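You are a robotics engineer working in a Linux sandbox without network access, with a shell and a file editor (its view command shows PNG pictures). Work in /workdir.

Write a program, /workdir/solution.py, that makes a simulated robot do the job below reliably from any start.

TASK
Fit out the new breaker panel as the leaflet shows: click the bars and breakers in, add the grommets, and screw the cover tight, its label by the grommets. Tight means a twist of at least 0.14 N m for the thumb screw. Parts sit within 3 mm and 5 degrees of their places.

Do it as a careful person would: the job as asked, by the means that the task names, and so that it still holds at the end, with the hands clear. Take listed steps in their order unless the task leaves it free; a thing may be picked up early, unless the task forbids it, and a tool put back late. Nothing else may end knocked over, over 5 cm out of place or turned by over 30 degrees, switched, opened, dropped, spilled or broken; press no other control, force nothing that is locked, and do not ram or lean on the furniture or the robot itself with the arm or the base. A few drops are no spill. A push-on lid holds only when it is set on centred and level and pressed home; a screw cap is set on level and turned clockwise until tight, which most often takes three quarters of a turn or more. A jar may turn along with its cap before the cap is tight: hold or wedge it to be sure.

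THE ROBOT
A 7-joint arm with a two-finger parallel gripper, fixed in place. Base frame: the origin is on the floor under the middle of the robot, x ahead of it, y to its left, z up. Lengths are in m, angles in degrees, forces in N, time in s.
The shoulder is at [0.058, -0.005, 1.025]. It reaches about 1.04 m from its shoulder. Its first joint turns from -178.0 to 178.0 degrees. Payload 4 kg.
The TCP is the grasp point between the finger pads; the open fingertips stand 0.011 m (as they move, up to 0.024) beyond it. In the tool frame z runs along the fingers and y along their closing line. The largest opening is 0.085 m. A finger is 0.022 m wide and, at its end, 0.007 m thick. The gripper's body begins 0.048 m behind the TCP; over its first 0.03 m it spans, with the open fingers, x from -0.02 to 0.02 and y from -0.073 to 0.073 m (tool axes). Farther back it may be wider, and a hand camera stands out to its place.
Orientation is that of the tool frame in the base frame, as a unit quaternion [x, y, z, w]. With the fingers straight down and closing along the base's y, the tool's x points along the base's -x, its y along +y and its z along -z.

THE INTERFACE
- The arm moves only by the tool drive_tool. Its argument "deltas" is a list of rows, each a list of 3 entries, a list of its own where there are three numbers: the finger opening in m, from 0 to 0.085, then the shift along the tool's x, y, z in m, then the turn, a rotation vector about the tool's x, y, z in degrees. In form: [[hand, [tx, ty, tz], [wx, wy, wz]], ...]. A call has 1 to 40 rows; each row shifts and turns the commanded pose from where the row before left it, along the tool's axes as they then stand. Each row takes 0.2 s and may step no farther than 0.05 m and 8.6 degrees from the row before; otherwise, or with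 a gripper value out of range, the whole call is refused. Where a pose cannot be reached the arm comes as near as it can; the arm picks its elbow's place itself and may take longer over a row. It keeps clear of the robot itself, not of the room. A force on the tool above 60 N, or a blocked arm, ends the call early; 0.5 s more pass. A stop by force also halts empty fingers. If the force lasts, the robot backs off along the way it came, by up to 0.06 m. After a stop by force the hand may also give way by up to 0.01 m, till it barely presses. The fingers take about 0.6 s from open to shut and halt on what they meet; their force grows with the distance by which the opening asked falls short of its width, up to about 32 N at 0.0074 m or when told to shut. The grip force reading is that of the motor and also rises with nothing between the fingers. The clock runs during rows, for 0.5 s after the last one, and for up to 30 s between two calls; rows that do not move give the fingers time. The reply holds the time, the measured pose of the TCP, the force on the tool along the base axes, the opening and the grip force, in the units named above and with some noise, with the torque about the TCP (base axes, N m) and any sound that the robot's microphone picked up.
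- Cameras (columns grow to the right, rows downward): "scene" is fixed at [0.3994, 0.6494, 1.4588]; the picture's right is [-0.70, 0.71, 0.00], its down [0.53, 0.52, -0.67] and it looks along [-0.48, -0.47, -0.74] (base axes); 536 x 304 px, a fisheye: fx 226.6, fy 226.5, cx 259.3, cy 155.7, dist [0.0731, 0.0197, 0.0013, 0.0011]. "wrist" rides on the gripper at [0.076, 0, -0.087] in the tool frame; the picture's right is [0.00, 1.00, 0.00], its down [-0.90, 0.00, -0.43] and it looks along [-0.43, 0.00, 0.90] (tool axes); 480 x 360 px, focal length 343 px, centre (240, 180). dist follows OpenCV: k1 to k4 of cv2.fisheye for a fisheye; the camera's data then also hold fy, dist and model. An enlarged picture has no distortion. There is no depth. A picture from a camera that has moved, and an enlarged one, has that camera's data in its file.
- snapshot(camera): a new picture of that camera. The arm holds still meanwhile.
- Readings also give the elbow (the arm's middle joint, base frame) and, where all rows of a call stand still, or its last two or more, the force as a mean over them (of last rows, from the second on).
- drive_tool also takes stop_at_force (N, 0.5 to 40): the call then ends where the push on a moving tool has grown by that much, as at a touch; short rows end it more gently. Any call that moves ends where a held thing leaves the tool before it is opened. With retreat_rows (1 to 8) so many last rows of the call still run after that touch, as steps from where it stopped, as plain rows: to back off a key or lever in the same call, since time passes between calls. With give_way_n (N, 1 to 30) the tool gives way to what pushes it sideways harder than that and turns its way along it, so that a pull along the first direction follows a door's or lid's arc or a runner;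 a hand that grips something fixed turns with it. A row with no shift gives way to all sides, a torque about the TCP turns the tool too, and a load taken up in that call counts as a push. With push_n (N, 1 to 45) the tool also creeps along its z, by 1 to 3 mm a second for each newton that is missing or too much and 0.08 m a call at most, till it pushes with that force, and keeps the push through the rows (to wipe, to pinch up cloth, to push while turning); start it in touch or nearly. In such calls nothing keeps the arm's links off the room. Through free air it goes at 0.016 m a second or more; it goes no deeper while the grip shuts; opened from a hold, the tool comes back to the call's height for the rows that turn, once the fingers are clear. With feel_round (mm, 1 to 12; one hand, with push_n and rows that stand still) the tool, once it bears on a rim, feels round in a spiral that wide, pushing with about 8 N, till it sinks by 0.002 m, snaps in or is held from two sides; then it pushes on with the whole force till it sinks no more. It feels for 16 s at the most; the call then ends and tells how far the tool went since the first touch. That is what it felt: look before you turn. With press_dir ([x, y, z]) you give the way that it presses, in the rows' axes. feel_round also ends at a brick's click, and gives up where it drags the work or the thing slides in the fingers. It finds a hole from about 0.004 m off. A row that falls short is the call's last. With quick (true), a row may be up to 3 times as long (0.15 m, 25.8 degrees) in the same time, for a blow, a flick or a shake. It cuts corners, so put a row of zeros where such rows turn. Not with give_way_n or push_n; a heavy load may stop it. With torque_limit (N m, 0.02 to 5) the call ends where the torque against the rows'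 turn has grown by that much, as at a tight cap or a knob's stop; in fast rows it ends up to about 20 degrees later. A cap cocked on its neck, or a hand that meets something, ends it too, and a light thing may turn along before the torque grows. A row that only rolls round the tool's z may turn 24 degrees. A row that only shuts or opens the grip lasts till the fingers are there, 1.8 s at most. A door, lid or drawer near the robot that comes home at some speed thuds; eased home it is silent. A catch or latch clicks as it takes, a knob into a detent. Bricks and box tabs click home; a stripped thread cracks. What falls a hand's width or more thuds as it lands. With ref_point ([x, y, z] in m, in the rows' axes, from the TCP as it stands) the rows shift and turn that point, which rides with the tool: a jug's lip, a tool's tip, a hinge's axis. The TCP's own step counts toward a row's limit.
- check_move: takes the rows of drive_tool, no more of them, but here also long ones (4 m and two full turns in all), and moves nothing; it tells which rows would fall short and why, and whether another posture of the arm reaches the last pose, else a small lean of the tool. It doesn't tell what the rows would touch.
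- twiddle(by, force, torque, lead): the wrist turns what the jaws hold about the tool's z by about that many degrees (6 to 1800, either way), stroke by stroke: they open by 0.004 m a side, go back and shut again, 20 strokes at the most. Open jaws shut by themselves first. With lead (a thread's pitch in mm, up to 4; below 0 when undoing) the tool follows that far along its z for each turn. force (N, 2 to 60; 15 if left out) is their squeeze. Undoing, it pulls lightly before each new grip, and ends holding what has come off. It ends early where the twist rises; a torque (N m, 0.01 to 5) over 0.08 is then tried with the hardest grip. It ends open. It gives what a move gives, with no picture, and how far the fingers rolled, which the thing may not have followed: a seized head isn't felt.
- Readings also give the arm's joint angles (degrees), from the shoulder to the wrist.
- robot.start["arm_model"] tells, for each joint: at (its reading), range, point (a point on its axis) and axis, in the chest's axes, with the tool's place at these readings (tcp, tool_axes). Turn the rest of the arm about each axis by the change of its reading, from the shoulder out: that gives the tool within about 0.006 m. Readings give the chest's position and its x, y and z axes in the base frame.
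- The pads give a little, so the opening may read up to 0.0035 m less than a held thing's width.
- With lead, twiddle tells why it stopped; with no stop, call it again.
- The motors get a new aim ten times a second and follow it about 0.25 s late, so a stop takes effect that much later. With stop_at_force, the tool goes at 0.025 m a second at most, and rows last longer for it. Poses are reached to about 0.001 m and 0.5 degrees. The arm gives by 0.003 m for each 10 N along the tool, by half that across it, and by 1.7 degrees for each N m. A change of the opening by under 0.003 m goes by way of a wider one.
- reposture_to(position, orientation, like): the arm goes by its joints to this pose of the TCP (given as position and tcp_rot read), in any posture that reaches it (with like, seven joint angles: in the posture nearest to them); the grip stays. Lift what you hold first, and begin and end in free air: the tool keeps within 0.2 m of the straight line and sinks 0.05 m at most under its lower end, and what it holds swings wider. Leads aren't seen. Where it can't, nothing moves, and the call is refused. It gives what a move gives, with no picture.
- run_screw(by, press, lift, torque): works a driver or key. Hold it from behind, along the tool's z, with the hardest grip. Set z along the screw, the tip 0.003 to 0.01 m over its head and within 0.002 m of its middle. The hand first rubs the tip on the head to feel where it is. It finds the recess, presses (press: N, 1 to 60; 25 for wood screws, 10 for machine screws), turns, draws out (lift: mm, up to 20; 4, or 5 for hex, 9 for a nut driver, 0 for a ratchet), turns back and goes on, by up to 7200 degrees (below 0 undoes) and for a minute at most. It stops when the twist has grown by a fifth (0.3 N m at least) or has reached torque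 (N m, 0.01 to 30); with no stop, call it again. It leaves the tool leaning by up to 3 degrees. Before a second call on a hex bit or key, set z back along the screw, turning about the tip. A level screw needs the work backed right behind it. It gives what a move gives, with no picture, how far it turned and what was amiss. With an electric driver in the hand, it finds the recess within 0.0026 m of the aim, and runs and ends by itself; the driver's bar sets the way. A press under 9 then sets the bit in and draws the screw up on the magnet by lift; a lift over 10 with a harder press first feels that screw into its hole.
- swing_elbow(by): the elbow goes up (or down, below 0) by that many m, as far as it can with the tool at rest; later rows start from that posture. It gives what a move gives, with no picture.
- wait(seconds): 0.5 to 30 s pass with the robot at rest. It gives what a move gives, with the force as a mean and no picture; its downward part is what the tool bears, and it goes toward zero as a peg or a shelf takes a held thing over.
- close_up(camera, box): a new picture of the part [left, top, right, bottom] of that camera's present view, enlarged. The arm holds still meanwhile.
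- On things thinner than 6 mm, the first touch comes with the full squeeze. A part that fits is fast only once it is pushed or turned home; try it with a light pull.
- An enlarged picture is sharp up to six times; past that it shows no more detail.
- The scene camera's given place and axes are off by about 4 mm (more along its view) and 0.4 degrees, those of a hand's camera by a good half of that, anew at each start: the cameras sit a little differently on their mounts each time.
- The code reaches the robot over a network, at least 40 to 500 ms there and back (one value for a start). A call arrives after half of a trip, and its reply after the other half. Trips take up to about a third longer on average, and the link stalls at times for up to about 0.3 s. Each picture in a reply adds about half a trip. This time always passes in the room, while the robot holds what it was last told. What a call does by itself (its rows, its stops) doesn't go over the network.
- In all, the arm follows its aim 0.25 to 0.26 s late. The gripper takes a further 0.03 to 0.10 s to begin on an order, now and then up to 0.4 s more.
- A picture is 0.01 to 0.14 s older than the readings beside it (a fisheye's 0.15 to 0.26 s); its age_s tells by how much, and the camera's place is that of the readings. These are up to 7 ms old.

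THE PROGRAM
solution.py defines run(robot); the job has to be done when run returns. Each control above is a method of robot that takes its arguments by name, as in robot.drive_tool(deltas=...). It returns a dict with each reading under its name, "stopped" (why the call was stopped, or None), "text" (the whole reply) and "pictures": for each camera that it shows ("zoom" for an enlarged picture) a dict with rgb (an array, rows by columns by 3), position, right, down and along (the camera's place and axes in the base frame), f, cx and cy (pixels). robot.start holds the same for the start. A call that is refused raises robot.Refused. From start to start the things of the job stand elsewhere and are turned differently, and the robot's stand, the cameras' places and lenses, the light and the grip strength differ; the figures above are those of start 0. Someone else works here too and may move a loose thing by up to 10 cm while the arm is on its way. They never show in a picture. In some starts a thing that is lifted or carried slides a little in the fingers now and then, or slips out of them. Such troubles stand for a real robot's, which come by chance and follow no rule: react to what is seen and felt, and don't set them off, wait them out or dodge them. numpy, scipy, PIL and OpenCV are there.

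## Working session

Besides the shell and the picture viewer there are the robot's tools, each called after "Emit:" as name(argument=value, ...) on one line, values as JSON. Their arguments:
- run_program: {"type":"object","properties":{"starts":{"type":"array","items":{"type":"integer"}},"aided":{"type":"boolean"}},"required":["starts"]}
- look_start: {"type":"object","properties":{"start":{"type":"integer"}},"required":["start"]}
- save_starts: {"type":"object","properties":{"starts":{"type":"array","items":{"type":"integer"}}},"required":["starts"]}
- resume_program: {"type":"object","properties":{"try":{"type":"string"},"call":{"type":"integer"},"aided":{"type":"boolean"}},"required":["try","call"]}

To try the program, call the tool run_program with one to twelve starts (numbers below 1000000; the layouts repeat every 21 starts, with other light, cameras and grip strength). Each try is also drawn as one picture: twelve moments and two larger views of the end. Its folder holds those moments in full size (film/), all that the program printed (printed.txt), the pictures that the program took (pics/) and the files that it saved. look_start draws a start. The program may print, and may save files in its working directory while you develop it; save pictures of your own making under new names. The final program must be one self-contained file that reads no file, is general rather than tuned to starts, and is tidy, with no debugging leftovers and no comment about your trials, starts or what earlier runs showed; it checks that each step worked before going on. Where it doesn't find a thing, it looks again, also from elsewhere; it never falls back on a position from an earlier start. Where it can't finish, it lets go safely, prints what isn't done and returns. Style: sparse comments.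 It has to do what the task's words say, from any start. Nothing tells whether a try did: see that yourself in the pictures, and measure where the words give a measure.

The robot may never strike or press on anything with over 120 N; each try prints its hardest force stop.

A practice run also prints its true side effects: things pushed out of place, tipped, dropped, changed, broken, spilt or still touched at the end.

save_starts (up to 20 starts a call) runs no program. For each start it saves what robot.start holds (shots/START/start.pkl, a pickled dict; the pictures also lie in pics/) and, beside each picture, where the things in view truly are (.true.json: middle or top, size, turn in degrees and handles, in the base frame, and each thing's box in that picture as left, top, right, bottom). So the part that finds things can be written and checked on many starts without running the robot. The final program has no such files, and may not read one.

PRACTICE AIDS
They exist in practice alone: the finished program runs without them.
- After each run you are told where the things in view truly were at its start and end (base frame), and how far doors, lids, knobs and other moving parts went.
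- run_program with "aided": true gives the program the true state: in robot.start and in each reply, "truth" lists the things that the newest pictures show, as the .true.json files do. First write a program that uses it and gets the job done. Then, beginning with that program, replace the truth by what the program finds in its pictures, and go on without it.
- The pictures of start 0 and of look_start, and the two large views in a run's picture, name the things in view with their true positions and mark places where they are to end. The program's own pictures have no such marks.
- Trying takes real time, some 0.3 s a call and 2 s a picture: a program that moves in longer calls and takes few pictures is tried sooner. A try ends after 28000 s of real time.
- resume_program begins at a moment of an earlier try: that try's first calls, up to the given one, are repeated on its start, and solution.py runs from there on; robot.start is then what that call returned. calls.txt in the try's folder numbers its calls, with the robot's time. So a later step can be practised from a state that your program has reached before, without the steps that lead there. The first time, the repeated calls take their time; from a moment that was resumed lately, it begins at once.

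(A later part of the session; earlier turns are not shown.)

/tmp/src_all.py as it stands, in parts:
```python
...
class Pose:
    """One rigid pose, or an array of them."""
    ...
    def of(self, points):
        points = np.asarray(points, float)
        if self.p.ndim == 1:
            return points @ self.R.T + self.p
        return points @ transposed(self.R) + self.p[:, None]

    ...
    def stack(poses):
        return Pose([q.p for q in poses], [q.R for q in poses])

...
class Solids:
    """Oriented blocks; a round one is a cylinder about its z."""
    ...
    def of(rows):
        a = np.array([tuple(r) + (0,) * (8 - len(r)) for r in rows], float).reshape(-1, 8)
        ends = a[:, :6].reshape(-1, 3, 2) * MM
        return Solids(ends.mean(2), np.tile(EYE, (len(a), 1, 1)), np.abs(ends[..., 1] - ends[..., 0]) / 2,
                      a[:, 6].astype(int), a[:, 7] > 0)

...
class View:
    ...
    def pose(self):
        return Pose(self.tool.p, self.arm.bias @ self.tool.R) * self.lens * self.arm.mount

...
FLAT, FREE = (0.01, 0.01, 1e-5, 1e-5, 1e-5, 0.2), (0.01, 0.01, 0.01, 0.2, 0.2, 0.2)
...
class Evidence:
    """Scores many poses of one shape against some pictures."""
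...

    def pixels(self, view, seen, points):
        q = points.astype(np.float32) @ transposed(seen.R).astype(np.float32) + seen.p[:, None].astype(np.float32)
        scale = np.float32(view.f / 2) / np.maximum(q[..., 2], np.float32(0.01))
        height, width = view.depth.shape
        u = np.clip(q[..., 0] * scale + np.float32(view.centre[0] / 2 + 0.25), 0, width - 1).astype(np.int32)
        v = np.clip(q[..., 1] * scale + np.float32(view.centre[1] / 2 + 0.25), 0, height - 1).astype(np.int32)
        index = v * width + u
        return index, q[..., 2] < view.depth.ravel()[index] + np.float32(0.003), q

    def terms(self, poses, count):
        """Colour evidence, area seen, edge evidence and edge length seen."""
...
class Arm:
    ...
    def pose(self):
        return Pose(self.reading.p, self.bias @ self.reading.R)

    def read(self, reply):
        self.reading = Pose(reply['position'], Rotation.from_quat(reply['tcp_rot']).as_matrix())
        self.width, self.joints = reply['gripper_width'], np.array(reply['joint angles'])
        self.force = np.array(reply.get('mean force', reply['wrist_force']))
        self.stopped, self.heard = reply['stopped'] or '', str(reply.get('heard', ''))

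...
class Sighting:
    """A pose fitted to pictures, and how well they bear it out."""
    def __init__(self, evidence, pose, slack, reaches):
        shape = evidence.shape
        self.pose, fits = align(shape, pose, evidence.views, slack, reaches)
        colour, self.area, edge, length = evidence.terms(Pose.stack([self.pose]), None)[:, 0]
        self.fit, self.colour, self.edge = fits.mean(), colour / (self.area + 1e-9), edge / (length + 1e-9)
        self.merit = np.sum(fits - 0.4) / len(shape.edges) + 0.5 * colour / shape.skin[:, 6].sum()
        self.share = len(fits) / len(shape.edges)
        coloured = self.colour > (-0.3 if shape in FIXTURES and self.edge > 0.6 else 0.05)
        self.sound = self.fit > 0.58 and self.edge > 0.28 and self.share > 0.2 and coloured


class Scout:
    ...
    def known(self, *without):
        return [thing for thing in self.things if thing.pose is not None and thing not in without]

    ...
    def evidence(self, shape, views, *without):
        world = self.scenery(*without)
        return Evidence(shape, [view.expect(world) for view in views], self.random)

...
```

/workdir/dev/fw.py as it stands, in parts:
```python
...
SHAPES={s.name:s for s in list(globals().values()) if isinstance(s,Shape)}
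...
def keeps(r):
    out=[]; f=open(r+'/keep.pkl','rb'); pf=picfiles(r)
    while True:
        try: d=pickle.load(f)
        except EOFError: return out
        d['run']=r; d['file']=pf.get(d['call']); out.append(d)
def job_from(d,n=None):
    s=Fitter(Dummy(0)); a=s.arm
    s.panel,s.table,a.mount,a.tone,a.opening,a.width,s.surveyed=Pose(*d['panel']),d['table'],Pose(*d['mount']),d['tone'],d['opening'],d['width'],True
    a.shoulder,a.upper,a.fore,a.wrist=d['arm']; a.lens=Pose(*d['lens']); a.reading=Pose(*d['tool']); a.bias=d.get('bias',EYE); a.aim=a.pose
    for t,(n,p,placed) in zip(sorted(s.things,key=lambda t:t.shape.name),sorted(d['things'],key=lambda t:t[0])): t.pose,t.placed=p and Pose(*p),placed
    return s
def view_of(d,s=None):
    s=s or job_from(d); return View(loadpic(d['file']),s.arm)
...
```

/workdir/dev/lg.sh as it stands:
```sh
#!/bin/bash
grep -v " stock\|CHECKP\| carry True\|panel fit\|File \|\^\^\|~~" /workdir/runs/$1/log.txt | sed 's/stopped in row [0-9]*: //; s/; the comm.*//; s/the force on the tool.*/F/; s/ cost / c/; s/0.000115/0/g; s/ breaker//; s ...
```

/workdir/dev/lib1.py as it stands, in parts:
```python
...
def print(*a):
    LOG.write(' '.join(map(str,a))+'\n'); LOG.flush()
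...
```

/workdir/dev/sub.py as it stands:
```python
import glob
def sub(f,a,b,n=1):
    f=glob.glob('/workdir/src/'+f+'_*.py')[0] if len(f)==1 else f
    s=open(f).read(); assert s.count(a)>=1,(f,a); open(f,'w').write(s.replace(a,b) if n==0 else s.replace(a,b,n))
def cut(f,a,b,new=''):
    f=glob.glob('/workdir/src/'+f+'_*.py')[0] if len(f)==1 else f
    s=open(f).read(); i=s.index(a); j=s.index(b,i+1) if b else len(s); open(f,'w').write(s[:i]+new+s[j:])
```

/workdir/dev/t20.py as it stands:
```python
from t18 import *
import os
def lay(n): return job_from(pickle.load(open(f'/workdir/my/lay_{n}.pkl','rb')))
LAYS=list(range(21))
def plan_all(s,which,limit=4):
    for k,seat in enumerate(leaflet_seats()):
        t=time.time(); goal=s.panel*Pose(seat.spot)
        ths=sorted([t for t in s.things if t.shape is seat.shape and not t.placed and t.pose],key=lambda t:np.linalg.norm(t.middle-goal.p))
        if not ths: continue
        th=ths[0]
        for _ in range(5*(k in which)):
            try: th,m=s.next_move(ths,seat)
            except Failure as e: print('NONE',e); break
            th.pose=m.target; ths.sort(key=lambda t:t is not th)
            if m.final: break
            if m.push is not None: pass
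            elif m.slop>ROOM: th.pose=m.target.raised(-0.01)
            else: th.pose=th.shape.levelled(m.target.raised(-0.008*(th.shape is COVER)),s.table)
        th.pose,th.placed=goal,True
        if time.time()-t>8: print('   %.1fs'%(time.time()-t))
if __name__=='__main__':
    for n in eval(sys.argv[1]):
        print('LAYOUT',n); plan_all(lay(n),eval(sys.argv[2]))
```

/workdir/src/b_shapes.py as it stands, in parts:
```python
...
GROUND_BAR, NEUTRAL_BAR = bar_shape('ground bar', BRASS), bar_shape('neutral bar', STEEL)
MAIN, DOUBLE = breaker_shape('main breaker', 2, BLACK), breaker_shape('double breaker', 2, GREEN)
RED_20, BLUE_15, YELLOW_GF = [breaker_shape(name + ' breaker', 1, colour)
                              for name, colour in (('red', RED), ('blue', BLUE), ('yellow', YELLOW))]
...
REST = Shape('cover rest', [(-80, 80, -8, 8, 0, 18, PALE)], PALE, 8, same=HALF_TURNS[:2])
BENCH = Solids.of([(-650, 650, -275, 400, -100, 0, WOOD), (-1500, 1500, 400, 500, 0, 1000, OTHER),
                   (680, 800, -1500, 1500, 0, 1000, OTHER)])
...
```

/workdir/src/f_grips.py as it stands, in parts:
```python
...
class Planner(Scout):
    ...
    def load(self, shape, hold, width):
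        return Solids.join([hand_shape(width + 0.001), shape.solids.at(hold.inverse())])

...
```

```bash
cd /workdir/dev; cat t18.py | head -20; export OMP_NUM_THREADS=1; (nohup python3 t20.py "range(21)" "range(20)" > /tmp/t20_all.txt 2>&1 &) ; grep " stock" ../runs/018_start29/log.txt | grep "red\|blue\|yellow" | cut -c1-150
```

```text
from fw import *
def plan_view(s,k=0.62):
    im=np.full((int(520*k),int(1300*k),3),230,np.uint8); inv=s.panel.inverse()
    def px(P): q=inv.of(P)/MM; return np.c_[(q[:,0]+650)*k,(240-q[:,1])*k]
    W=Solids.join([PANEL.looks.at(s.panel)]+[t.shape.looks.at(t.pose) for t in s.known() if t.shape is not LEAFLET])
    C=W.corners()
    for i in np.argsort(C[...,2].max(1)): cv2.fillConvexPoly(im,cv2.convexHull(px(C[i]).round().astype(np.int32)),PAL[W.colour[i]].tolist())
    for r in (0.72,0.9):
        a=np.linspace(0,6.3,200); cv2.polylines(im,[px(s.arm.shoulder+r*np.c_[np.cos(a),np.sin(a),0*a]).round().astype(np.int32)],False,(0,0,0))
    im[-1]=0; im[:,-1]=0
    return im
if __name__=='__main__':
    ims=[]
    for r in RUNS:
        im=plan_view(job_of(r),0.5); cv2.putText(im,str(int(r.split('start')[1])%21),(5,20),0,.7,(0,0,0)); ims.append(im)
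    save(tile(ims,2))
28 49/14  stock red breaker [-277.4 108.3 -0.4] 0.73 0.588 0.506 0.912 1.97 -8.12 True
28 49/14  stock red breaker [-277.4 108.3 -0.4] 0.73 0.588 0.505 0.912 1.97 18 False
28 49/14  stock red breaker [-312.2 -36.7 -0.4] 0.741 0.192 0.546 0.901 2.42 -30 True
28 49/14  stock red breaker [-363.4 -68.8 -0.4] 0.727 0.48 0.446 0.725 1.78 -20.4 True
28 49/14  stock red breaker [-363.4 -68.8 -0.4] 0.727 0.481 0.446 0.725 1.78 18 0
28 49/14  stock red breaker [-328.4 205.7 -0.4] 0.73 0.602 0.534 0.456 1.06 -30 0
28 49/14  stock red breaker [-328.5 205.9 -0.4] 0.725 0.617 0.556 0.452 1.05 -30 0
28 49/17  stock blue breaker [-249.1 -51.9 -0.4] 0.78 0.603 0.588 1.07 2.17 -30 True
28 49/17  stock blue breaker [-249.1 -51.9 -0.4] 0.78 0.603 0.591 1.06 2.15 18.1 False
28 49/17  stock blue breaker [-312.2 -36.7 -0.4] 0.743 0.102 0.54 0.833 2.32 18 False
28 49/17  stock blue breaker [-312.2 -36.8 -0.4] 0.739 0.102 0.544 0.779 2.19 18 False
28 49/17  stock blue breaker [-321.2 45.9 -0.4] 0.709 0.457 0.515 0.74 1.97 -30 True
28 49/17  stock blue breaker [-321.3 46.1 -0.4] 0.693 0.468 0.523 0.708 1.96 18 False
28 49/17  stock blue breaker [-369.0 375.9 -0.4] 0.722 -0.82 0.294 0.0194 0.0769 -30 False
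28 49/17  stock blue breaker [-364.1 403.3 -0.4] 0.642 -1 0.463 0.0166 0.0913 -30 False
28 49/17  stock blue breaker [-370.5 409.5 -0.4] 0.6 -0.851 0.296 0.0129 0.101 -30 False
28 49/17  stock blue breaker [-395.1 405.1 -0.4] 0.546 -0.7 0.346 0.0122 0.183 -30 False
28 49/19  stock yellow breaker [-197.6 37.4 -0.4] 0.769 0.532 0.514 1.38 3.09 1.21 True
28 49/19  stock yellow breaker [-197.6 37.4 -0.4] 0.77 0.527 0.512 1.38 3.09 18 False
28 49/19  stock yellow breaker [-466.5 -92.5 -0.4] 0.806 0.53 0.599 0.688 1.4 -30 True
28 49/19  stock yellow breaker [-466.5 -92.5 -0.4] 0.806 0.528 0.599 0.688 1.4 18 0
38 92/38  stock blue breaker [-312.3 -36.7 -0.4] 0.819 0.206 0.583 0.712 1.6 18 False
38 92/38  stock blue breaker [-312.3 -36.7 -0.4] 0.819 0.199 0.583 0.711 1.6 18 False
44 100/40  stock blue breaker [-311.7 -37.0 -0.4] 0.816 0.144 0.613 0.391 0.885 17.5 False
44 100/40  stock blue breaker [-311.7 -37.0 -0.4] 0.799 0.145 0.606 0.366 0.861 17.5 False
44 100/40  stock blue breaker [19.1 180.6 -0.4] 0 0 0.571 -0.00192 0.00481 1.96 False
50 108/41  stock blue breaker [-311.7 -37.0 -0.4] 0.817 0.145 0.611 0.391 0.885 17.5 False
50 108/41  stock blue breaker [-311.7 -37.0 -0.4] 0.812 0.144 0.613 0.387 0.885 17.5 False
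56 116/44  stock blue breaker [-312.3 -36.8 -0.4] 0.789 0.158 0.606 0.763 1.84 18 False
56 116/44  stock blue breaker [-312.2 -36.8 -0.4] 0.812 0.152 0.606 0.71 1.61 18 False
56 116/44  stock blue breaker [-328.8 206.1 -0.4] 0.756 0.416 0.564 0.368 0.841 -30 True
56 116/44  stock blue breaker [-328.8 206.0 -0.4] 0.75 0.411 0.563 0.364 0.846 18 0
```

```bash
cd /workdir/dev; ./lg.sh 018_start29 | sed -n 1,400p | grep -n "MISHAP\|DROP\|hunt\|red\|blue" | head -70
```

```text
21:98 182/51  review blue 1 0.62 0.823 0.718 0.552 [0.122 -0.073 0]
34:134 235/56 move red final c1.28 w 0.044 hold [6.0 0.0 71.4] [0 0 -1.0] lean 0 0
35:136 240/56  inspect red 0.838 0.837 0.545 [0.147 -0.033 0] 2.11
36:136 240/56  review red 1 0.00481 0 0 0 [0 0 0]
37:136 240/56  review blue 1 0.476 0.808 0.862 0.665 [0.067 0.172 0]
40:143 252/57  in hand red 0.835 0.833 [-0.0 0.0 -2.1] [-0.001 0.362 0.001]
44:152 262/59 move blue final c0.523 w 0.044 hold [6.0 0.0 71.4] [0 0 -1.0] lean 0 0
45:154 267/59  inspect blue 0.848 0.801 0.57 [-0.231 0.565 0] -0.642
46:154 267/59  review red 1 0.288 0.925 0.058 0.641 [-0.330 0.578 0]
49:163 281/60  in hand blue 0.51 0.842 [-0.1 -0.0 -6.4] [-0.002 -0.374 0.001]
60:189 320/63 move red final c0.583 w 0.044 hold [6.0 0.0 71.4] [0 0 -1.0] lean 0 0
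61:191 326/63  inspect red 0.834 0.418 0.54 [-0.032 0.413 0] -0.383
62:191 326/63  review red 1 0.615 0.816 0.621 0.485 [-0.099 0.554 0]
63:191 326/63  review blue 1 0.692 0.82 0.741 0.523 [-0.239 0.039 0]
66:196 336/63  DROP red [-43.3 -10.3 152.8] 0.0334 thud
67:197 338/63 MISHAP the red slipped out of the fingers
74:    hunt red [-76.6 14.2 8.6] [-1.0 0 0] [58.9 51.1 37.6 3.2 12.5] 11.6 
75:    hunt red [-34.6 -13.2 8.6] [-1.0 0 0] [62.1 -4.1 52.2 3.3 15.4] 11.6 
76:    hunt red [43.9 179.0 8.6] [-1.0 0 0] [99.7 -4.6 77.4 3.7 6.2] 6.87 
77:    hunt red [6.7 177.0 140.7] [0.455 0.757 -0.469] [89.4 -100.0 57.2 1.4 3.4] 3.35 
78:    hunt red [36.6 174.7 158.0] [0.713 -0.026 0.701] [99.9 -100.0 66.3 1.6 2.9] 2.94 
79:    hunt red [36.3 181.3 145.2] [0.723 -0.594 -0.353] [70.1 -100.0 24.5 1.3 5.8] 5.61 
80:    hunt red [22.1 178.5 165.0] [-0.150 0.989 -0.018] [46.2 -100.0 23.5 0.0 2.4] 3.33
84:    hunt red [-121.7 -3.9 8.6] [-1.0 0 0] [56.1 40.5 27.8 6.8 14.4] 11.6 
85:    hunt red [-118.0 4.0 8.6] [-1.0 0 0] [55.2 38.3 22.2 6.3 15.9] 11.6 
86:    hunt red [-119.8 -5.5 8.6] [-1.0 0 0] [40.9 27.7 7.7 3.3 28.4] 14.7 
87:    hunt red [-43.0 197.7 171.7] [-0.410 -0.491 -0.769] [84.1 -100.0 59.5 2.0 4.8] 3.87 
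88:    hunt red [-78.8 184.6 167.3] [-0.790 0.435 0.433] [80.6 -100.0 72.1 2.7 6.7] 6.41 
89:    hunt red [-69.5 192.2 169.5] [0.909 0.403 0.105] [0.0 0.0 38.9 -0.2 0.5] 3.85 
90:    hunt red [-68.8 180.4 155.6] [-0.213 -0.962 -0.171] [99.4 -100.0 49.4 1.0 1.9] 7.82
91:210 358/70  review red 2 1.3 0.798 0.625 0.578 [-0.239 0.501 0]
94:    hunt red [-363.9 -68.7 34.6] [0 0 1.0] [80.1 -11.1 58.0 51.0 132.2] 17.8 
95:    hunt red [-363.9 -68.6 34.6] [0 0 1.0] [80.0 -11.1 58.0 50.3 130.8] 17.7
96:214 364/72  review red 2 1.42 0.792 0.505 0.578 [-0.431 0.666 0]
99:    hunt red [-364.1 -68.7 34.6] [0 0 1.0] [81.8 -12.3 55.9 45.8 113.0] 17.3 
100:    hunt red [-360.1 -59.4 34.6] [0 0 1.0] [44.4 -37.7 23.3 1.1 110.1] 18.4
106:    hunt red [-133.6 -2.1 8.6] [-1.0 0 0] [44.1 48.6 22.5 6.1 8.2] 16.6 
107:    hunt red [-133.6 -5.3 37.6] [0 -1.0 0] [61.6 16.3 34.3 12.5 48.1] 6.4 
108:    hunt red [-141.2 7.3 8.6] [-1.0 0 0] [35.6 48.9 10.4 4.4 18.8] 15.5 
109:    hunt red [-130.7 -6.7 40.4] [-0.231 -0.664 -0.711] [48.6 38.7 21.3 8.3 52.4] 3.25 
110:    hunt red [-133.1 -5.2 41.2] [0.009 1.0 0.007] [72.9 13.0 43.6 20.4 56.7] 3.11 
111:    hunt red [-133.0 -5.3 41.2] [-0.009 -1.0 0.006] [73.4 13.4 39.8 21.0 57.2] 3.08 
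112:    hunt red [-136.1 2.9 40.8] [0.017 0.758 -0.652] [38.3 34.9 5.0 3.1 66.3] 3.65
114:    hunt red [-144.5 -37.4 8.6] [1.0 0 0] [28.7 32.9 12.2 0.3 52.9] 8.7 
115:    hunt red [-120.8 -32.6 8.6] [1.0 0 0] [31.1 40.4 3.6 4.0 34.1] 12.6 
116:    hunt red [-125.0 -20.4 8.6] [1.0 0 0] [43.9 40.9 12.3 7.8 28.4] 11.6 
117:    hunt red [-130.9 -8.2 37.6] [0 -1.0 0] [65.5 8.1 35.1 22.3 83.2] 6.4 
118:    hunt red [-134.9 -8.3 39.0] [-0.065 -0.424 -0.903] [46.4 14.1 16.6 7.6 79.3] -0.54 
119:    hunt red [-136.0 -7.9 40.2] [-0.083 -0.234 -0.969] [42.2 13.2 13.5 3.9 70.2] -0.758 
120:    hunt red [-141.9 3.3 39.2] [0.026 0.064 -0.998] [49.1 3.6 10.6 6.2 61.1] 2.66
122:    hunt red [-130.8 -8.1 37.6] [0 -1.0 0] [65.6 10.6 35.8 25.3 93.3] 6.4 
123:    hunt red [-120.2 0.2 8.6] [1.0 0 0] [39.6 43.9 10.6 5.4 23.6] 11.6 
124:    hunt red [-129.9 -18.3 8.6] [-1.0 0 0] [41.1 28.8 4.1 4.7 33.2] 16.6 
125:    hunt red [-134.6 -6.8 42.6] [-0.039 -0.999 -0.020] [72.1 1.7 38.2 32.1 99.5] 1.98 
126:    hunt red [-135.1 -1.7 39.3] [-0.089 -0.645 -0.759] [38.6 19.6 14.0 2.0 77.4] 3.04 
127:    hunt red [-134.9 8.1 41.4] [0.041 -0.768 -0.639] [41.0 11.7 9.5 3.0 86.1] 3.46 
128:    hunt red [-131.3 0.7 43.5] [0.288 0.261 0.921] [43.9 3.1 2.0 3.6 80.8] 7.25
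145:    hunt red [184.9 173.9 8.6] [1.0 0 0] [43.6 24.8 10.4 9.1 77.9] -1.47 
146:    hunt red [183.6 180.5 8.6] [-1.0 0 0] [35.9 21.8 11.4 1.8 75.5] -8.49 
147:    hunt red [188.9 176.0 8.6] [-1.0 0 0] [31.8 19.8 3.9 -1.9 84.1] -5.85 
148:    hunt red [195.9 155.0 32.9] [-0.760 -0.105 0.642] [35.8 22.6 13.1 0.7 118.3] 2.37 
149:    hunt red [196.1 153.7 34.0] [0.769 0.153 0.620] [38.7 19.7 10.1 3.4 115.4] 3.32 
150:    hunt red [199.5 154.7 60.5] [0.784 0.621 -0.009] [43.3 8.0 19.3 5.3 101.0] 5.71 
151:    hunt red [198.9 161.5 25.7] [0.793 0.087 -0.603] [34.5 17.5 5.4 -0.0 95.7] -8.44
157:    hunt red [179.8 183.2 8.6] [-1.0 0 0] [48.3 18.9 37.7 6.8 53.4] -7.63 
158:    hunt red [194.2 172.4 8.6] [1.0 0 0] [42.0 11.9 11.1 4.1 74.5] -7.67 
159:    hunt red [-57.8 22.0 8.6] [1.0 0 0] [51.7 38.0 8.5 2.4 6.2] 11.6 
160:    hunt red [196.3 172.3 35.8] [0.616 0.622 -0.482] [55.1 13.8 25.8 12.5 59.1] -10.8 
161:    hunt red [197.6 163.2 27.4] [-0.714 -0.216 -0.666] [44.9 12.7 23.7 7.4 82.7] -6.66 
162:    hunt red [205.2 171.4 34.7] [0.685 0.720 -0.110] [45.1 8.4 26.1 7.1 94.2] -10.2 
```

```bash
cd /workdir/runs; for r in 016* 017* 018*; do echo "== $r: $(tail -1 $r/printed.txt | cut -c1-80)"; grep -h "DROP\|snatch\| slide " $r/log.txt | cut -c1-130 | head -8; done; cat /tmp/t20_all.txt | grep -v "no way" | grep -v final | head -60
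```

```text
== 016_start0: failed a thumb screw does not come tight
== 016_start1: failed a thumb screw does not come tight
== 016_start10: failed the thumb screw does not go in
== 016_start5: failed a thumb screw does not come tight
== 017_start12: failed there is no grip for the ground bar
== 017_start13: failed there is no grip for the ground bar
== 017_start15: failed a thumb screw does not come tight
102 208/44  DROP double breaker [-462.3 -76.6 112.4] 0.033 
229 435/72  DROP red breaker [-501.2 25.5 54.2] 0.0332 
247 466/79  DROP red breaker [-387.7 19.6 124.1] 0.0332 
== 017_start16: failed a thumb screw does not come tight
== 017_start17: failed the ground bar does not go in
== 017_start18: failed a thumb screw does not come tight
146 276/55  DROP blue breaker [-178.1 -57.4 136.0] 0.0333 
== 017_start20: failed there is no grip for the thumb screw
== 017_start22: failed there is no grip for the grommet
== 017_start6: failed there is no way to a thumb screw
185 405/63  DROP yellow breaker [-177.2 65.4 137.9] 0.0331 
== 017_start8: failed there is no grip for the grommet
== 018_start21: Not done: cover not fitted, thumb screw not fitted, thumb screw not fitted, thum
399 784/74  DROP cover [264.4 -37.7 176.7] 0.034 
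== 018_start29: Not done: red breaker not fitted, red breaker not fitted, blue breaker not fitte
196 336/63  DROP red breaker [-43.3 -10.3 152.8] 0.0334 thud
== 018_start33: Not done: cover not fitted, thumb screw not fitted, thumb screw not fitted, thum
51 130/43 slide ground bar 23 0.012 0.004 [1.9 1.9 2.6 3.0 5.7] 0.0911 from [-105.1 -124.9 10.7] [-42.5 -42.4 0.0] [-0.301 0.321 -
403 820/89  DROP cover [195.5 -21.3 145.0] 0.059 
== 018_start34: The panel is fitted out and its cover is tight.
47 115/47 slide ground bar 35 0.012 0.008 [1.8 1.8 2.1 2.1 2.1] 0.0911 from [-165.5 -117.2 7.7] [-42.4 -42.4 0.0] [0.226 0.159 -0.
337 652/96 slide grommet 43 0.013 0.008 [0.634 0.663 0.720 0.749 0.874] 0.0859 from [189.8 -88.7 7.4] [30.0 0.0 0.0] [0.020 0.113 
== 018_start37: The panel is fitted out and its cover is tight.
514 892/129 slide thumb screw 40 0.019 0.013 [10.5 10.5 10.6 10.7 10.7] inf from [117.4 -238.7 12.6] [21.2 21.2 0.0] [-0.259 0.249
514 892/132 snatch thumb screw [-283.4 -61.2 19.1] 0.019 0.013 [-0.500 0.256 -0.827] [-0.015 -0.958 -0.288]
== 018_start38: Not done: thumb screw not fitted, thumb screw not fitted, thumb screw not fitted
510 839/127 slide grommet 48 0.03 0.004 [1.5 1.9 1.9 2.0 3.1] 0.457 from [191.4 -43.3 9.7] [0.0 -60.0 0.0] [0.027 0.144 -0.989] to
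== 018_start41: The panel is fitted out and its cover is tight.
== 018_start43: The panel is fitted out and its cover is tight.
35 100/35  DROP neutral bar [-61.5 -164.3 88.3] 0 
237 503/64  DROP blue breaker [-205.1 -55.3 118.4] 0.0336 
450 905/97 slide cover 69 0 0 [7.3 10.1 10.1 10.4 10.6] 2.35 from [326.6 0.7 13.8] [-45.2 -69.6 0.0] [0.629 0.217 -0.746] to [337.
469 947/107 slide cover 62 0 0 [4.7 5.4 5.4 5.6 6.5] 1.77 from [258.9 -39.0 10.6] [-6.4 -21.0 0.0] [0.221 0.440 -0.870] to [338.1 
488 988/117 slide cover 61 0 0 [4.6 5.8 5.8 6.0 6.0] 1.69 from [411.0 -29.2 19.0] [-36.8 9.5 0.0] [0.632 0.464 -0.621] to [310.7 -
508 1030/126 slide cover 43 0 0 [5.0 5.2 5.3 5.4 5.5] 2.4 from [403.3 -26.4 16.8] [-21.4 4.9 0.0] [0.677 0.369 -0.637] to [316.0 -
508 1030/128 slide cover 47 0 0 [4.4 4.4 5.2 5.3 5.5] 1.23 from [403.2 -26.3 23.7] [-37.0 8.4 0.0] [0.636 0.375 -0.674] to [303.2 
527 1073/139 slide cover 63 0 0 [4.1 4.9 5.0 5.1 5.2] 1.04 from [402.2 -16.3 23.1] [-37.4 6.8 0.0] [0.623 0.448 -0.641] to [305.4 
== 018_start49: The panel is fitted out and its cover is tight.
75 137/41 slide ground bar 78 0.012 0.008 [1.1 1.1 1.1 1.2 1.2] 0.0911 from [-99.2 -131.4 12.4] [-21.1 -21.3 0.0] [-0.420 0.368 -0
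433 726/84  DROP cover [-262.9 33.4 146.6] 0 thud
== 018_start51: Not done: neutral bar not fitted, ground bar not fitted, main breaker not fitted
28 54/55 slide neutral bar 74 0.012 0.004 [0.523 0.523 0.523 0.523 0.523] 0.0911 from [-114.1 -215.5 4.4] [21.2 21.2 0.0] [0.000 0
47 117/84 slide neutral bar 74 0.012 0.008 [0.562 0.562 0.562 0.562 0.573] 0.0911 from [-110.4 -190.7 4.4] [-0.0 -30.0 0.0] [-0.00
66 172/112 slide neutral bar 75 0.012 0.004 [0.504 0.594 0.704 0.704 0.704] 0.0911 from [-94.1 -220.7 4.4] [30.0 -0.0 0.0] [-0.000
77 219/130 slide neutral bar 46 0.012 0.004 [0.547 0.547 0.588 0.588 0.706] 0.0911 from [-176.3 -230.2 4.4] [-30.0 0.0 0.0] [-0.00
96 266/150 slide neutral bar 43 0.012 0.004 [0.778 0.778 0.818 0.818 0.938] 0.291 from [-199.7 -226.8 6.4] [-30.0 0.0 0.0] [-0.005
116 317/171 slide neutral bar 37 0.012 0.008 [0.8 0.9 1.2 1.4 1.5] 0.291 from [-227.3 -225.4 4.4] [30.0 -0.0 0.0] [-0.000 -0.000 -
136 370/195 slide neutral bar 44 0.012 0.004 [1.0 1.0 1.1 1.2 1.3] 0.0911 from [-193.3 -224.2 10.5] [60.0 -0.0 0.0] [0.496 0.065 -
154 424/229 slide neutral bar 64 0.012 0.004 [0.511 0.588 0.711 0.711 0.719] 0.0911 from [-137.5 -223.4 4.4] [21.2 21.2 0.0] [-0.0
== 018_start56: Not done: double breaker not fitted, red breaker not fitted, blue breaker not fi
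110 239/48  DROP double breaker [-138.5 -63.3 140.7] 0.0334 
== 018_start61: Not done: blue breaker not fitted, grommet not fitted, grommet not fitted, gromm
122 226/43  DROP red breaker [-95.2 18.1 153.2] 0.0336 thud
297 526/72  DROP yellow breaker [-363.1 72.4 78.9] 0.0331 
365 653/91  DROP blue breaker [69.3 4.9 146.2] 0.0335 
```

```bash
cd /workdir; python3 -c "
import json,glob
f=glob.glob('shots/0/pics/*scene.true.json')[0]
d=json.load(open(f))
d=d if isinstance(d,list) else d.get('things',d)
for t in d[:40]: print(json.dumps(t)[:260])
" | head -14; cat /tmp/t20_all.txt | grep -v "no way" | grep -v final | head -60; grep -c . /tmp/t20_all.txt
```

```text
{"name": "cable grommet", "centre": [0.657, -0.045, 0.752], "size": [0.03, 0.013, 0.024], "yaw": 147.0, "tilt": 0, "foot_top_z": [0.74, 0.764], "box": [78, 216, 89, 225]}
{"name": "cable grommet", "centre": [0.73, -0.139, 0.752], "size": [0.03, 0.013, 0.024], "yaw": 180.0, "tilt": 0, "foot_top_z": [0.74, 0.764], "box": [59, 210, 68, 219]}
{"name": "cable grommet", "centre": [0.806, -0.178, 0.752], "size": [0.03, 0.013, 0.024], "yaw": -140.0, "tilt": 0, "foot_top_z": [0.74, 0.764], "box": [42, 214, 52, 224]}
{"name": "panel cover", "centre": [0.982, -0.23, 0.77], "size": [0.32, 0.19, 0.025], "yaw": -118.0, "tilt": 0, "foot_top_z": [0.758, 0.783], "box": [-25, 189, 53, 294]}
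{"name": "neutral bar", "centre": [0.528, -0.009, 0.748], "size": [0.14, 0.012, 0.016], "yaw": 95.0, "tilt": 0, "foot_top_z": [0.74, 0.756], "box": [104, 196, 124, 221]}
{"name": "ground bar", "centre": [0.563, 0.06, 0.748], "size": [0.14, 0.012, 0.016], "yaw": -45.0, "tilt": 0, "foot_top_z": [0.74, 0.756], "box": [96, 222, 130, 230]}
{"name": "main breaker", "centre": [0.421, 0.118, 0.775], "size": [0.037, 0.076, 0.07], "yaw": -71.0, "tilt": 0, "foot_top_z": [0.74, 0.81], "box": [135, 197, 161, 226]}
{"name": "double breaker", "centre": [0.326, 0.278, 0.775], "size": [0.037, 0.076, 0.07], "yaw": -108.0, "tilt": 0, "foot_top_z": [0.74, 0.81], "box": [180, 212, 208, 237]}
{"name": "breaker", "centre": [0.628, 0.377, 0.775], "size": [0.018, 0.076, 0.07], "yaw": -51.0, "tilt": 0, "foot_top_z": [0.74, 0.81], "box": [120, 292, 150, 325]}
{"name": "breaker", "centre": [0.549, 0.161, 0.775], "size": [0.018, 0.076, 0.07], "yaw": 39.0, "tilt": 0, "foot_top_z": [0.74, 0.81], "box": [111, 233, 138, 249]}
{"name": "breaker", "centre": [0.448, 0.326, 0.775], "size": [0.018, 0.076, 0.07], "yaw": -156.0, "tilt": 0, "foot_top_z": [0.74, 0.81], "box": [159, 250, 187, 268]}
{"name": "breaker", "centre": [0.414, 0.228, 0.775], "size": [0.018, 0.076, 0.07], "yaw": 152.0, "tilt": 0, "foot_top_z": [0.74, 0.81], "box": [158, 218, 171, 245]}
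{"name": "breaker", "centre": [0.574, 0.485, 0.775], "size": [0.018, 0.076, 0.07], "yaw": -97.0, "tilt": 0, "foot_top_z": [0.74, 0.81], "box": [152, 314, 188, 341]}
{"name": "breaker", "centre": [0.593, 0.405, 0.775], "size": [0.018, 0.076, 0.07], "yaw": 134.0, "tilt": 0, "foot_top_z": [0.74, 0.81], "box": [137, 293, 162, 325]}
0
```

```bash
cd /workdir/dev; cp -r ../src ../my/src_018b; python3 - <<'EOF'
from sub import *
sub('b',"""BENCH = Solids.of(""","""KINDS = ((RED_20, BLUE_15, YELLOW_GF), (MAIN, DOUBLE), (GROUND_BAR, NEUTRAL_BAR))
BENCH = Solids.of(""")
sub('c',"""    def pixels(self, view, seen, points):""","""    @functools.cached_property
    def rivals(self):
        \"\"\"The evidence for the shapes that differ from this one in colour alone.\"\"\"
        return [Evidence(other, self.views, self.random) for kind in KINDS if self.shape in kind
                for other in kind if other is not self.shape]

    def pixels(self, view, seen, points):""")
sub('e',"""        colour, self.area, edge, length = evidence.terms(Pose.stack([self.pose]), None)[:, 0]
        self.fit, self.colour, self.edge = fits.mean(), colour / (self.area + 1e-9), edge / (length + 1e-9)
""","""        poses = Pose.stack([self.pose])
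        colour, area, edge, length = evidence.terms(poses, None)[:, 0]
        self.fit, self.colour, self.edge = fits.mean(), colour / (area + 1e-9), edge / (length + 1e-9)
        self.lead = min([(colour - rival.terms(poses, None)[0, 0]) / (area + 1e-9) for rival in evidence.rivals], default=1)
        self.mistaken = self.lead < -0.04
""")
EOF
cat > t46.py <<'EOF'
exec(open('/workdir/dev/fw.py').read())
import collections
res=collections.defaultdict(list)
for r in sorted(glob.glob('/workdir/runs/01[78]_start*')):
    try: ks=keeps(r)
    except Exception as e: print(r,e); continue
    for d in ks:
        sh=SHAPES[d['shape']]
        if d['kind']!='inspect' or not any(sh in k for k in KINDS) or not d['file']: continue
        s=job_from(d); p=Pose(*d['pose']); t=min([t for t in s.known() if t.shape is sh],key=lambda t:np.linalg.norm(t.pose.p-p.p))
        seen=Sighting(s.evidence(sh,[view_of(d,s)],t),p,FLAT,(1,))
        res[sh.name].append((round(seen.lead,2),r[-11:],d['call'],round(seen.fit,2),round(seen.colour,2)))
for k,v in res.items(): v.sort(); print(k,len(v),'median',v[len(v)//2][0],*[tuple(map(str,x)) for x in v[:4]],sep='\n   ')
EOF
OMP_NUM_THREADS=1 python3 t46.py; cat /tmp/t20_all.txt | grep -v "no way" | grep -v final | head -60; grep -c . /tmp/t20_all.txt
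```

```text
neutral bar
   39
   median
   0.97
   ('0.01', '018_start51', '68', '0.24', '-0.95')
   ('0.61', '017_start15', '30', '0.79', '0.77')
   ('0.62', '018_start34', '30', '0.79', '0.69')
   ('0.62', '018_start51', '118', '0.86', '0.75')
ground bar
   24
   median
   1.24
   ('0.31', '017_start18', '55', '0.88', '0.54')
   ('0.37', '018_start41', '58', '0.74', '-0.26')
   ('0.55', '017_start20', '58', '0.81', '-0.25')
   ('1.05', '018_start49', '77', '0.8', '0.41')
main breaker
   19
   median
   0.53
   ('0.42', '018_start49', '120', '0.79', '0.87')
   ('0.45', '017_start18', '76', '0.83', '0.83')
   ('0.49', '017_start20', '81', '0.87', '0.63')
   ('0.5', '018_start41', '76', '0.84', '0.65')
double breaker
   20
   median
   0.46
   ('0.0', '017_start15', '114', '0.12', '-1.0')
   ('0.3', '/017_start8', '94', '0.8', '0.56')
   ('0.34', '018_start29', '116', '0.81', '0.6')
   ('0.37', '017_start20', '99', '0.83', '0.69')
red breaker
   55
   median
   0.41
   ('-0.42', '018_start29', '191', '0.83', '0.42')
   ('0.17', '017_start15', '259', '0.77', '0.7')
   ('0.28', '017_start18', '221', '0.77', '0.79')
   ('0.31', '/017_start6', '135', '0.78', '0.86')
blue breaker
   56
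   median
   0.4
   ('0.15', '018_start43', '249', '0.82', '0.76')
   ('0.28', '018_start21', '289', '0.84', '0.83')
   ('0.32', '017_start16', '138', '0.79', '0.76')
   ('0.33', '/017_start8', '255', '0.82', '0.72')
yellow breaker
   41
   median
   0.39
   ('0.1', '018_start61', '202', '0.78', '0.75')
   ('0.2', '/017_start6', '197', '0.76', '0.75')
   ('0.2', '018_start61', '185', '0.78', '0.84')
   ('0.27', '018_start21', '266', '0.84', '0.88')
LAYOUT 0
move yellow breaker [-250.0 -125.0 -0.4] cost 4.31 w 0.018 hold [0.0 0.0 54.8] [0.000 0.000 -1.000] lean 0.000115 0.000115
move red breaker [-500.0 100.0 -0.4] cost 4.75 w 0.044 hold [5.0 0.0 73.3] [-0.259 0.000 -0.966] lean 15 15
move cover [-400.0 -25.0 7.6] cost 10.5 w 0.045 hold [137.5 -3.5 17.7] [0.000 0.707 -0.707] lean 44.9 45
LAYOUT 1
move grommet [-75.0 -175.0 -0.4] cost 7.87 w 0.03 hold [0.0 14.5 37.2] [-0.000 -0.500 -0.866] lean 30 30
move grommet [-75.0 -175.0 -0.4] cost 4.28 w 0.03 hold [-0.0 -5.8 33.5] [0.000 0.259 -0.966] lean 15 15
slide cover 72 0 0 [4.9 10.1 10.3 10.3 10.4] 2.39 from [317.5 11.2 14.5] [-45.2 -69.6 0.0] [0.512 0.404 -0.758] to [339.1 -70.5 24.4] 21.8
move cover [-400.0 50.0 7.6] cost 7.58 w 0.008 hold [-26.4 52.0 29.2] [0.866 0.000 -0.500] lean 57.8 60
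LAYOUT 2
move grommet [-275.0 25.0 -0.4] cost 4.09 w 0.03 hold [0.0 0.0 30.6] [0.000 0.000 -1.000] lean 0.000115 0.000115
move grommet [-250.0 75.0 -0.4] cost 6.21 w 0.03 hold [0.0 0.0 28.6] [0.000 0.000 -1.000] lean 0.000115 0.000115
move cover [-400.0 50.0 7.6] cost 4.92 w 0.008 hold [9.3 52.0 30.1] [-0.500 0.000 -0.866] lean 29.8 30
LAYOUT 3
move ground bar [-325.0 225.0 -0.4] cost 6.17 w 0.012 hold [39.3 -0.0 29.5] [-0.131 0.000 -0.991] lean 7.5 7.5
move grommet [-75.0 -175.0 -0.4] cost 3.84 w 0.03 hold [0.0 0.0 30.6] [0.000 0.000 -1.000] lean 0.000115 0.000115
move cover [-400.0 50.0 7.6] cost 6.18 w 0.008 hold [27.3 52.0 30.0] [-0.707 0.000 -0.707] lean 45.3 45
LAYOUT 4
move yellow breaker [-250.0 -100.0 -0.4] cost 3.53 w 0.044 hold [-6.0 0.0 71.4] [0.000 0.000 -1.000] lean 0.000115 0.000115
move blue breaker [-325.0 25.0 -0.4] cost 5.26 w 0.044 hold [6.7 0.0 74.4] [-0.500 0.000 -0.866] lean 30 30
move grommet [-275.0 -50.0 -0.4] cost 3.94 w 0.03 hold [0.0 0.0 32.6] [0.000 0.000 -1.000] lean 0.000115 0.000115
move grommet [-275.0 -50.0 -0.4] cost 4.21 w 0.03 hold [0.0 -5.2 31.6] [0.000 0.259 -0.966] lean 15 15
move cover [-400.0 100.0 7.6] cost 9.47 w 0.045 hold [-137.5 10.0 19.5] [0.000 -0.609 -0.793] lean 37.4 37.5
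LAYOUT 5
LAYOUT 6
move ground bar [-500.0 25.0 -0.4] cost 7.65 w 0.012 hold [62.3 -0.0 31.0] [-0.259 0.000 -0.966] lean 15 15
LAYOUT 7
slide ground bar 73 0.012 0.004 [1.2 1.2 1.2 1.2 1.2] 0.0911 from [-71.8 -136.7 7.5]
168
```

```bash
cd /workdir/runs; grep -H "move cover" 01[678]*/log.txt | sed 's/\/log.txt//' | cut -c1-170
```

```text
016_start10:33 88/37 move cover final cost 2.07 w 0.006 hold [-12.0 55.0 29.6] [0.609 0.000 -0.793] lean 37.6 37.5
016_start5:33 83/37 move cover final cost 1.23 w 0.006 hold [-4.3 55.0 29.9] [0.259 0.000 -0.966] lean 15 15
017_start15:423 768/108 move cover final cost 2.95 w 0.008 hold [-16.1 52.0 30.1] [0.707 0.000 -0.707] lean 45 45
017_start16:387 634/92 move cover final cost 1.2 w 0.008 hold [-4.3 52.0 29.9] [0.259 0.000 -0.966] lean 14.9 15
017_start18:375 651/88 move cover final cost 1.31 w 0.008 hold [-4.3 52.0 29.9] [0.259 0.000 -0.966] lean 15 15
017_start20:366 624/75 move cover final cost 1.9 w 0.008 hold [-9.3 52.0 30.1] [0.500 0.000 -0.866] lean 30.1 30
017_start6:424 894/99 move cover final cost 1.73 w 0.008 hold [-6.7 52.0 30.1] [0.383 0.000 -0.924] lean 22.6 22.5
018_start21:390 764/73 move cover [-400.0 -25.0 7.6] cost 10.5 w 0.045 hold [137.5 -3.5 17.7] [0.000 0.707 -0.707] lean 45 45
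018_start21:409 802/81 move cover [-400.0 -25.0 7.6] cost 9.86 w 0.07 hold [0.0 40.1 20.9] [0.000 0.866 -0.500] lean 60 60
018_start21:448 882/94 move cover final cost 1.64 w 0.008 hold [1.9 52.0 30.3] [0.383 0.000 -0.924] lean 24 22.5
018_start21:467 919/103 move cover final cost 2.53 w 0.008 hold [-13.0 52.0 31.7] [0.259 0.000 -0.966] lean 17.2 15
018_start21:486 957/112 move cover final cost 3.14 w 0.008 hold [1.9 52.0 30.3] [0.383 0.000 -0.924] lean 23.9 22.5
018_start21:505 994/120 move cover final cost 3.5 w 0.008 hold [-27.9 52.0 39.6] [0.383 0.000 -0.924] lean 24 22.5
018_start21:523 1030/128 move cover final cost 3.97 w 0.008 hold [-13.0 52.0 31.7] [0.259 0.000 -0.966] lean 17.2 15
018_start21:542 1067/137 move cover final cost 4.08 w 0.07 hold [0.0 43.9 21.1] [0.000 0.259 -0.966] lean 6.3 15
018_start21:561 1107/147 move cover final cost 2.19 w 0.008 hold [-4.3 52.0 29.9] [0.259 0.000 -0.966] lean 17.3 15
018_start21:572 1131/154 move cover final cost 4.79 w 0.07 hold [0.0 45.4 22.7] [0.000 0.609 -0.793] lean 28.8 37.5
018_start21:590 1170/163 move cover final cost 2.19 w 0.008 hold [-4.3 52.0 29.9] [0.259 0.000 -0.966] lean 17.4 15
018_start21:601 1196/172 move cover final cost 2.2 w 0.008 hold [-4.3 52.0 29.9] [0.259 0.000 -0.966] lean 17.4 15
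018_start21:612 1222/182 move cover final cost 5.08 w 0.008 hold [-27.9 52.0 39.6] [0.383 0.000 -0.924] lean 24 22.5
018_start21:632 1260/191 move cover final cost 4.65 w 0.008 hold [1.9 52.0 30.3] [0.383 0.000 -0.924] lean 24 22.5
018_start33:394 799/88 move cover final cost 4.81 w 0.07 hold [0.0 45.4 22.7] [0.000 0.609 -0.793] lean 40.6 37.5
018_start33:413 838/96 move cover final cost 5.33 w 0.07 hold [0.0 47.9 26.6] [0.000 0.707 -0.707] lean 49.3 45
018_start33:559 1062/110 move cover final cost 1.55 w 0.008 hold [-9.3 52.0 30.1] [0.500 0.000 -0.866] lean 31.2 30
018_start33:570 1088/118 move cover final cost 1.55 w 0.008 hold [-9.3 52.0 30.1] [0.500 0.000 -0.866] lean 31.2 30
018_start33:581 1112/126 move cover final cost 1.54 w 0.008 hold [-9.3 52.0 30.1] [0.500 0.000 -0.866] lean 31.1 30
018_start33:592 1137/133 move cover final cost 1.54 w 0.008 hold [-9.3 52.0 30.1] [0.500 0.000 -0.866] lean 31.2 30
018_start33:604 1163/141 move cover final cost 1.55 w 0.008 hold [-9.3 52.0 30.1] [0.500 0.000 -0.866] lean 31.2 30
018_start33:615 1187/148 move cover final cost 1.54 w 0.008 hold [-9.3 52.0 30.1] [0.500 0.000 -0.866] lean 31.2 30
018_start33:626 1212/156 move cover final cost 1.54 w 0.008 hold [-9.3 52.0 30.1] [0.500 0.000 -0.866] lean 31.2 30
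018_start33:637 1237/164 move cover final cost 1.55 w 0.008 hold [-9.3 52.0 30.1] [0.500 0.000 -0.866] lean 31.2 30
018_start33:649 1262/172 move cover final cost 1.54 w 0.008 hold [-9.3 52.0 30.1] [0.500 0.000 -0.866] lean 31.1 30
018_start33:661 1288/179 move cover final cost 1.53 w 0.008 hold [-9.3 52.0 30.1] [0.500 0.000 -0.866] lean 31.2 30
018_start33:680 1328/186 move cover final cost 2.17 w 0.008 hold [-24.5 52.0 32.8] [0.609 0.000 -0.793] lean 38.4 37.5
018_start33:699 1366/193 move cover final cost 2.28 w 0.008 hold [8.1 52.0 29.7] [0.609 0.000 -0.793] lean 38.3 37.5
018_start33:710 1393/201 move cover final cost 2.28 w 0.008 hold [8.1 52.0 29.7] [0.609 0.000 -0.793] lean 38.5 37.5
018_start34:386 741/105 move cover [-400.0 100.0 7.6] cost 6.61 w 0.008 hold [-24.6 52.0 28.2] [0.866 0.000 -0.500] lean 58.7 60
018_start34:408 783/107 move cover final cost 1.41 w 0.008 hold [-4.8 52.0 31.8] [0.259 0.000 -0.966] lean 14.9 15
018_start37:354 626/73 move cover final cost 1.19 w 0.008 hold [-4.3 52.0 29.9] [0.259 0.000 -0.966] lean 14.9 15
018_start38:559 922/139 move cover final cost 1.56 w 0.008 hold [-6.7 52.0 30.1] [0.383 0.000 -0.924] lean 22.6 22.5
018_start41:358 624/70 move cover final cost 1.9 w 0.008 hold [-9.3 52.0 30.1] [0.500 0.000 -0.866] lean 30.1 30
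018_start43:565 1158/157 move cover [-400.0 50.0 7.6] cost 7.82 w 0.008 hold [-35.1 52.0 30.8] [0.793 0.000 -0.609] lean 52.4 52.5
018_start43:586 1205/160 move cover final cost 0.654 w 0.008 hold [-2.2 52.0 31.1] [0.131 0.000 -0.991] lean 7.17 7.5
018_start49:403 672/81 move cover [-400.0 50.0 7.6] cost 7.31 w 0.008 hold [-39.0 52.0 27.3] [0.866 0.000 -0.500] lean 59.8 60
018_start49:424 711/83 move cover final cost 0.66 w 0.008 hold [-2.2 52.0 31.1] [0.131 0.000 -0.991] lean 7.69 7.5
018_start49:443 742/90 move cover final cost 0.581 w 0.008 hold [-2.2 52.0 31.1] [0.131 0.000 -0.991] lean 7.55 7.5
```

```bash
cd /workdir/dev; ./lg.sh 018_start21 | grep -A14 "^390 " | cut -c1-200; cat /tmp/t20_all.txt | grep -v "no way" | grep -v final | sed -n 27,100p
```

```text
390 764/70  measure cover 0.943 0.974 0.767 [-0.045 0.153 -0.550] [0.029 -0.058 0.009]
390 764/73 move cover [-400.0 -25.0 7.6] c10.5 w 0.045 hold [137.5 -3.5 17.7] [0 0.707 -0.707] lean 45 45
392 770/73  inspect cover 0.871 0.963 0.664 [0.049 0.236 0] -0.014
398 781/73  grip 45.3 [-0.8 -0.5 1.5] [-0.260 0.210 0.370]
399 784/74  carry False [0.5 1.0 0.8] [0.137 0.162 0.193 0.193 0.193 0.164 0.121 0.0601 0.0391] the held thing left the tool
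399 784/74  DROP cover [264.4 -37.7 176.7] 0.034 
400 786/74 MISHAP the cover slipped out of the fingers
405 793/74  review grommet 2 1.07 0.812 0.163 0.426 [-0.283 -0.471 0]
405 793/74  review thumb screw 2 0.355 0.751 0.812 0.431 [-0.912 0.192 0]
405 793/77 
    hunt cover [296.6 -33.7 29.9] [-0.001 0.002 1.0] [95.1 97.5 77.8 115.5 131.4] 0.578 
    hunt cover [296.6 -33.7 29.9] [-0.001 0.002 1.0] [95.1 97.5 77.8 115.3 131.2] 0.579 
    hunt cover [296.6 -33.7 29.9] [-0.001 0.002 1.0] [94.6 97.4 77.9 116.9 135.3] 0.438 
    hunt cover [296.5 -33.7 30.0] [0 0.002 1.0] [95.0 97.4 77.9 122.9 145.2] 0.274 
    hunt cover [296.6 -33.7 30.0] [0 0.002 1.0] [94.7 97.4 77.8 118.6 138.0] 0.345 
    hunt cover [296.6 -33.7 29.8] [-0.001 0.002 1.0] [95.1 97.5 77.8 115.3 131.0] 0.628 
LAYOUT 7
slide ground bar 73 0.012 0.004 [1.2 1.2 1.2 1.2 1.2] 0.0911 from [-71.8 -136.7 7.5]
```

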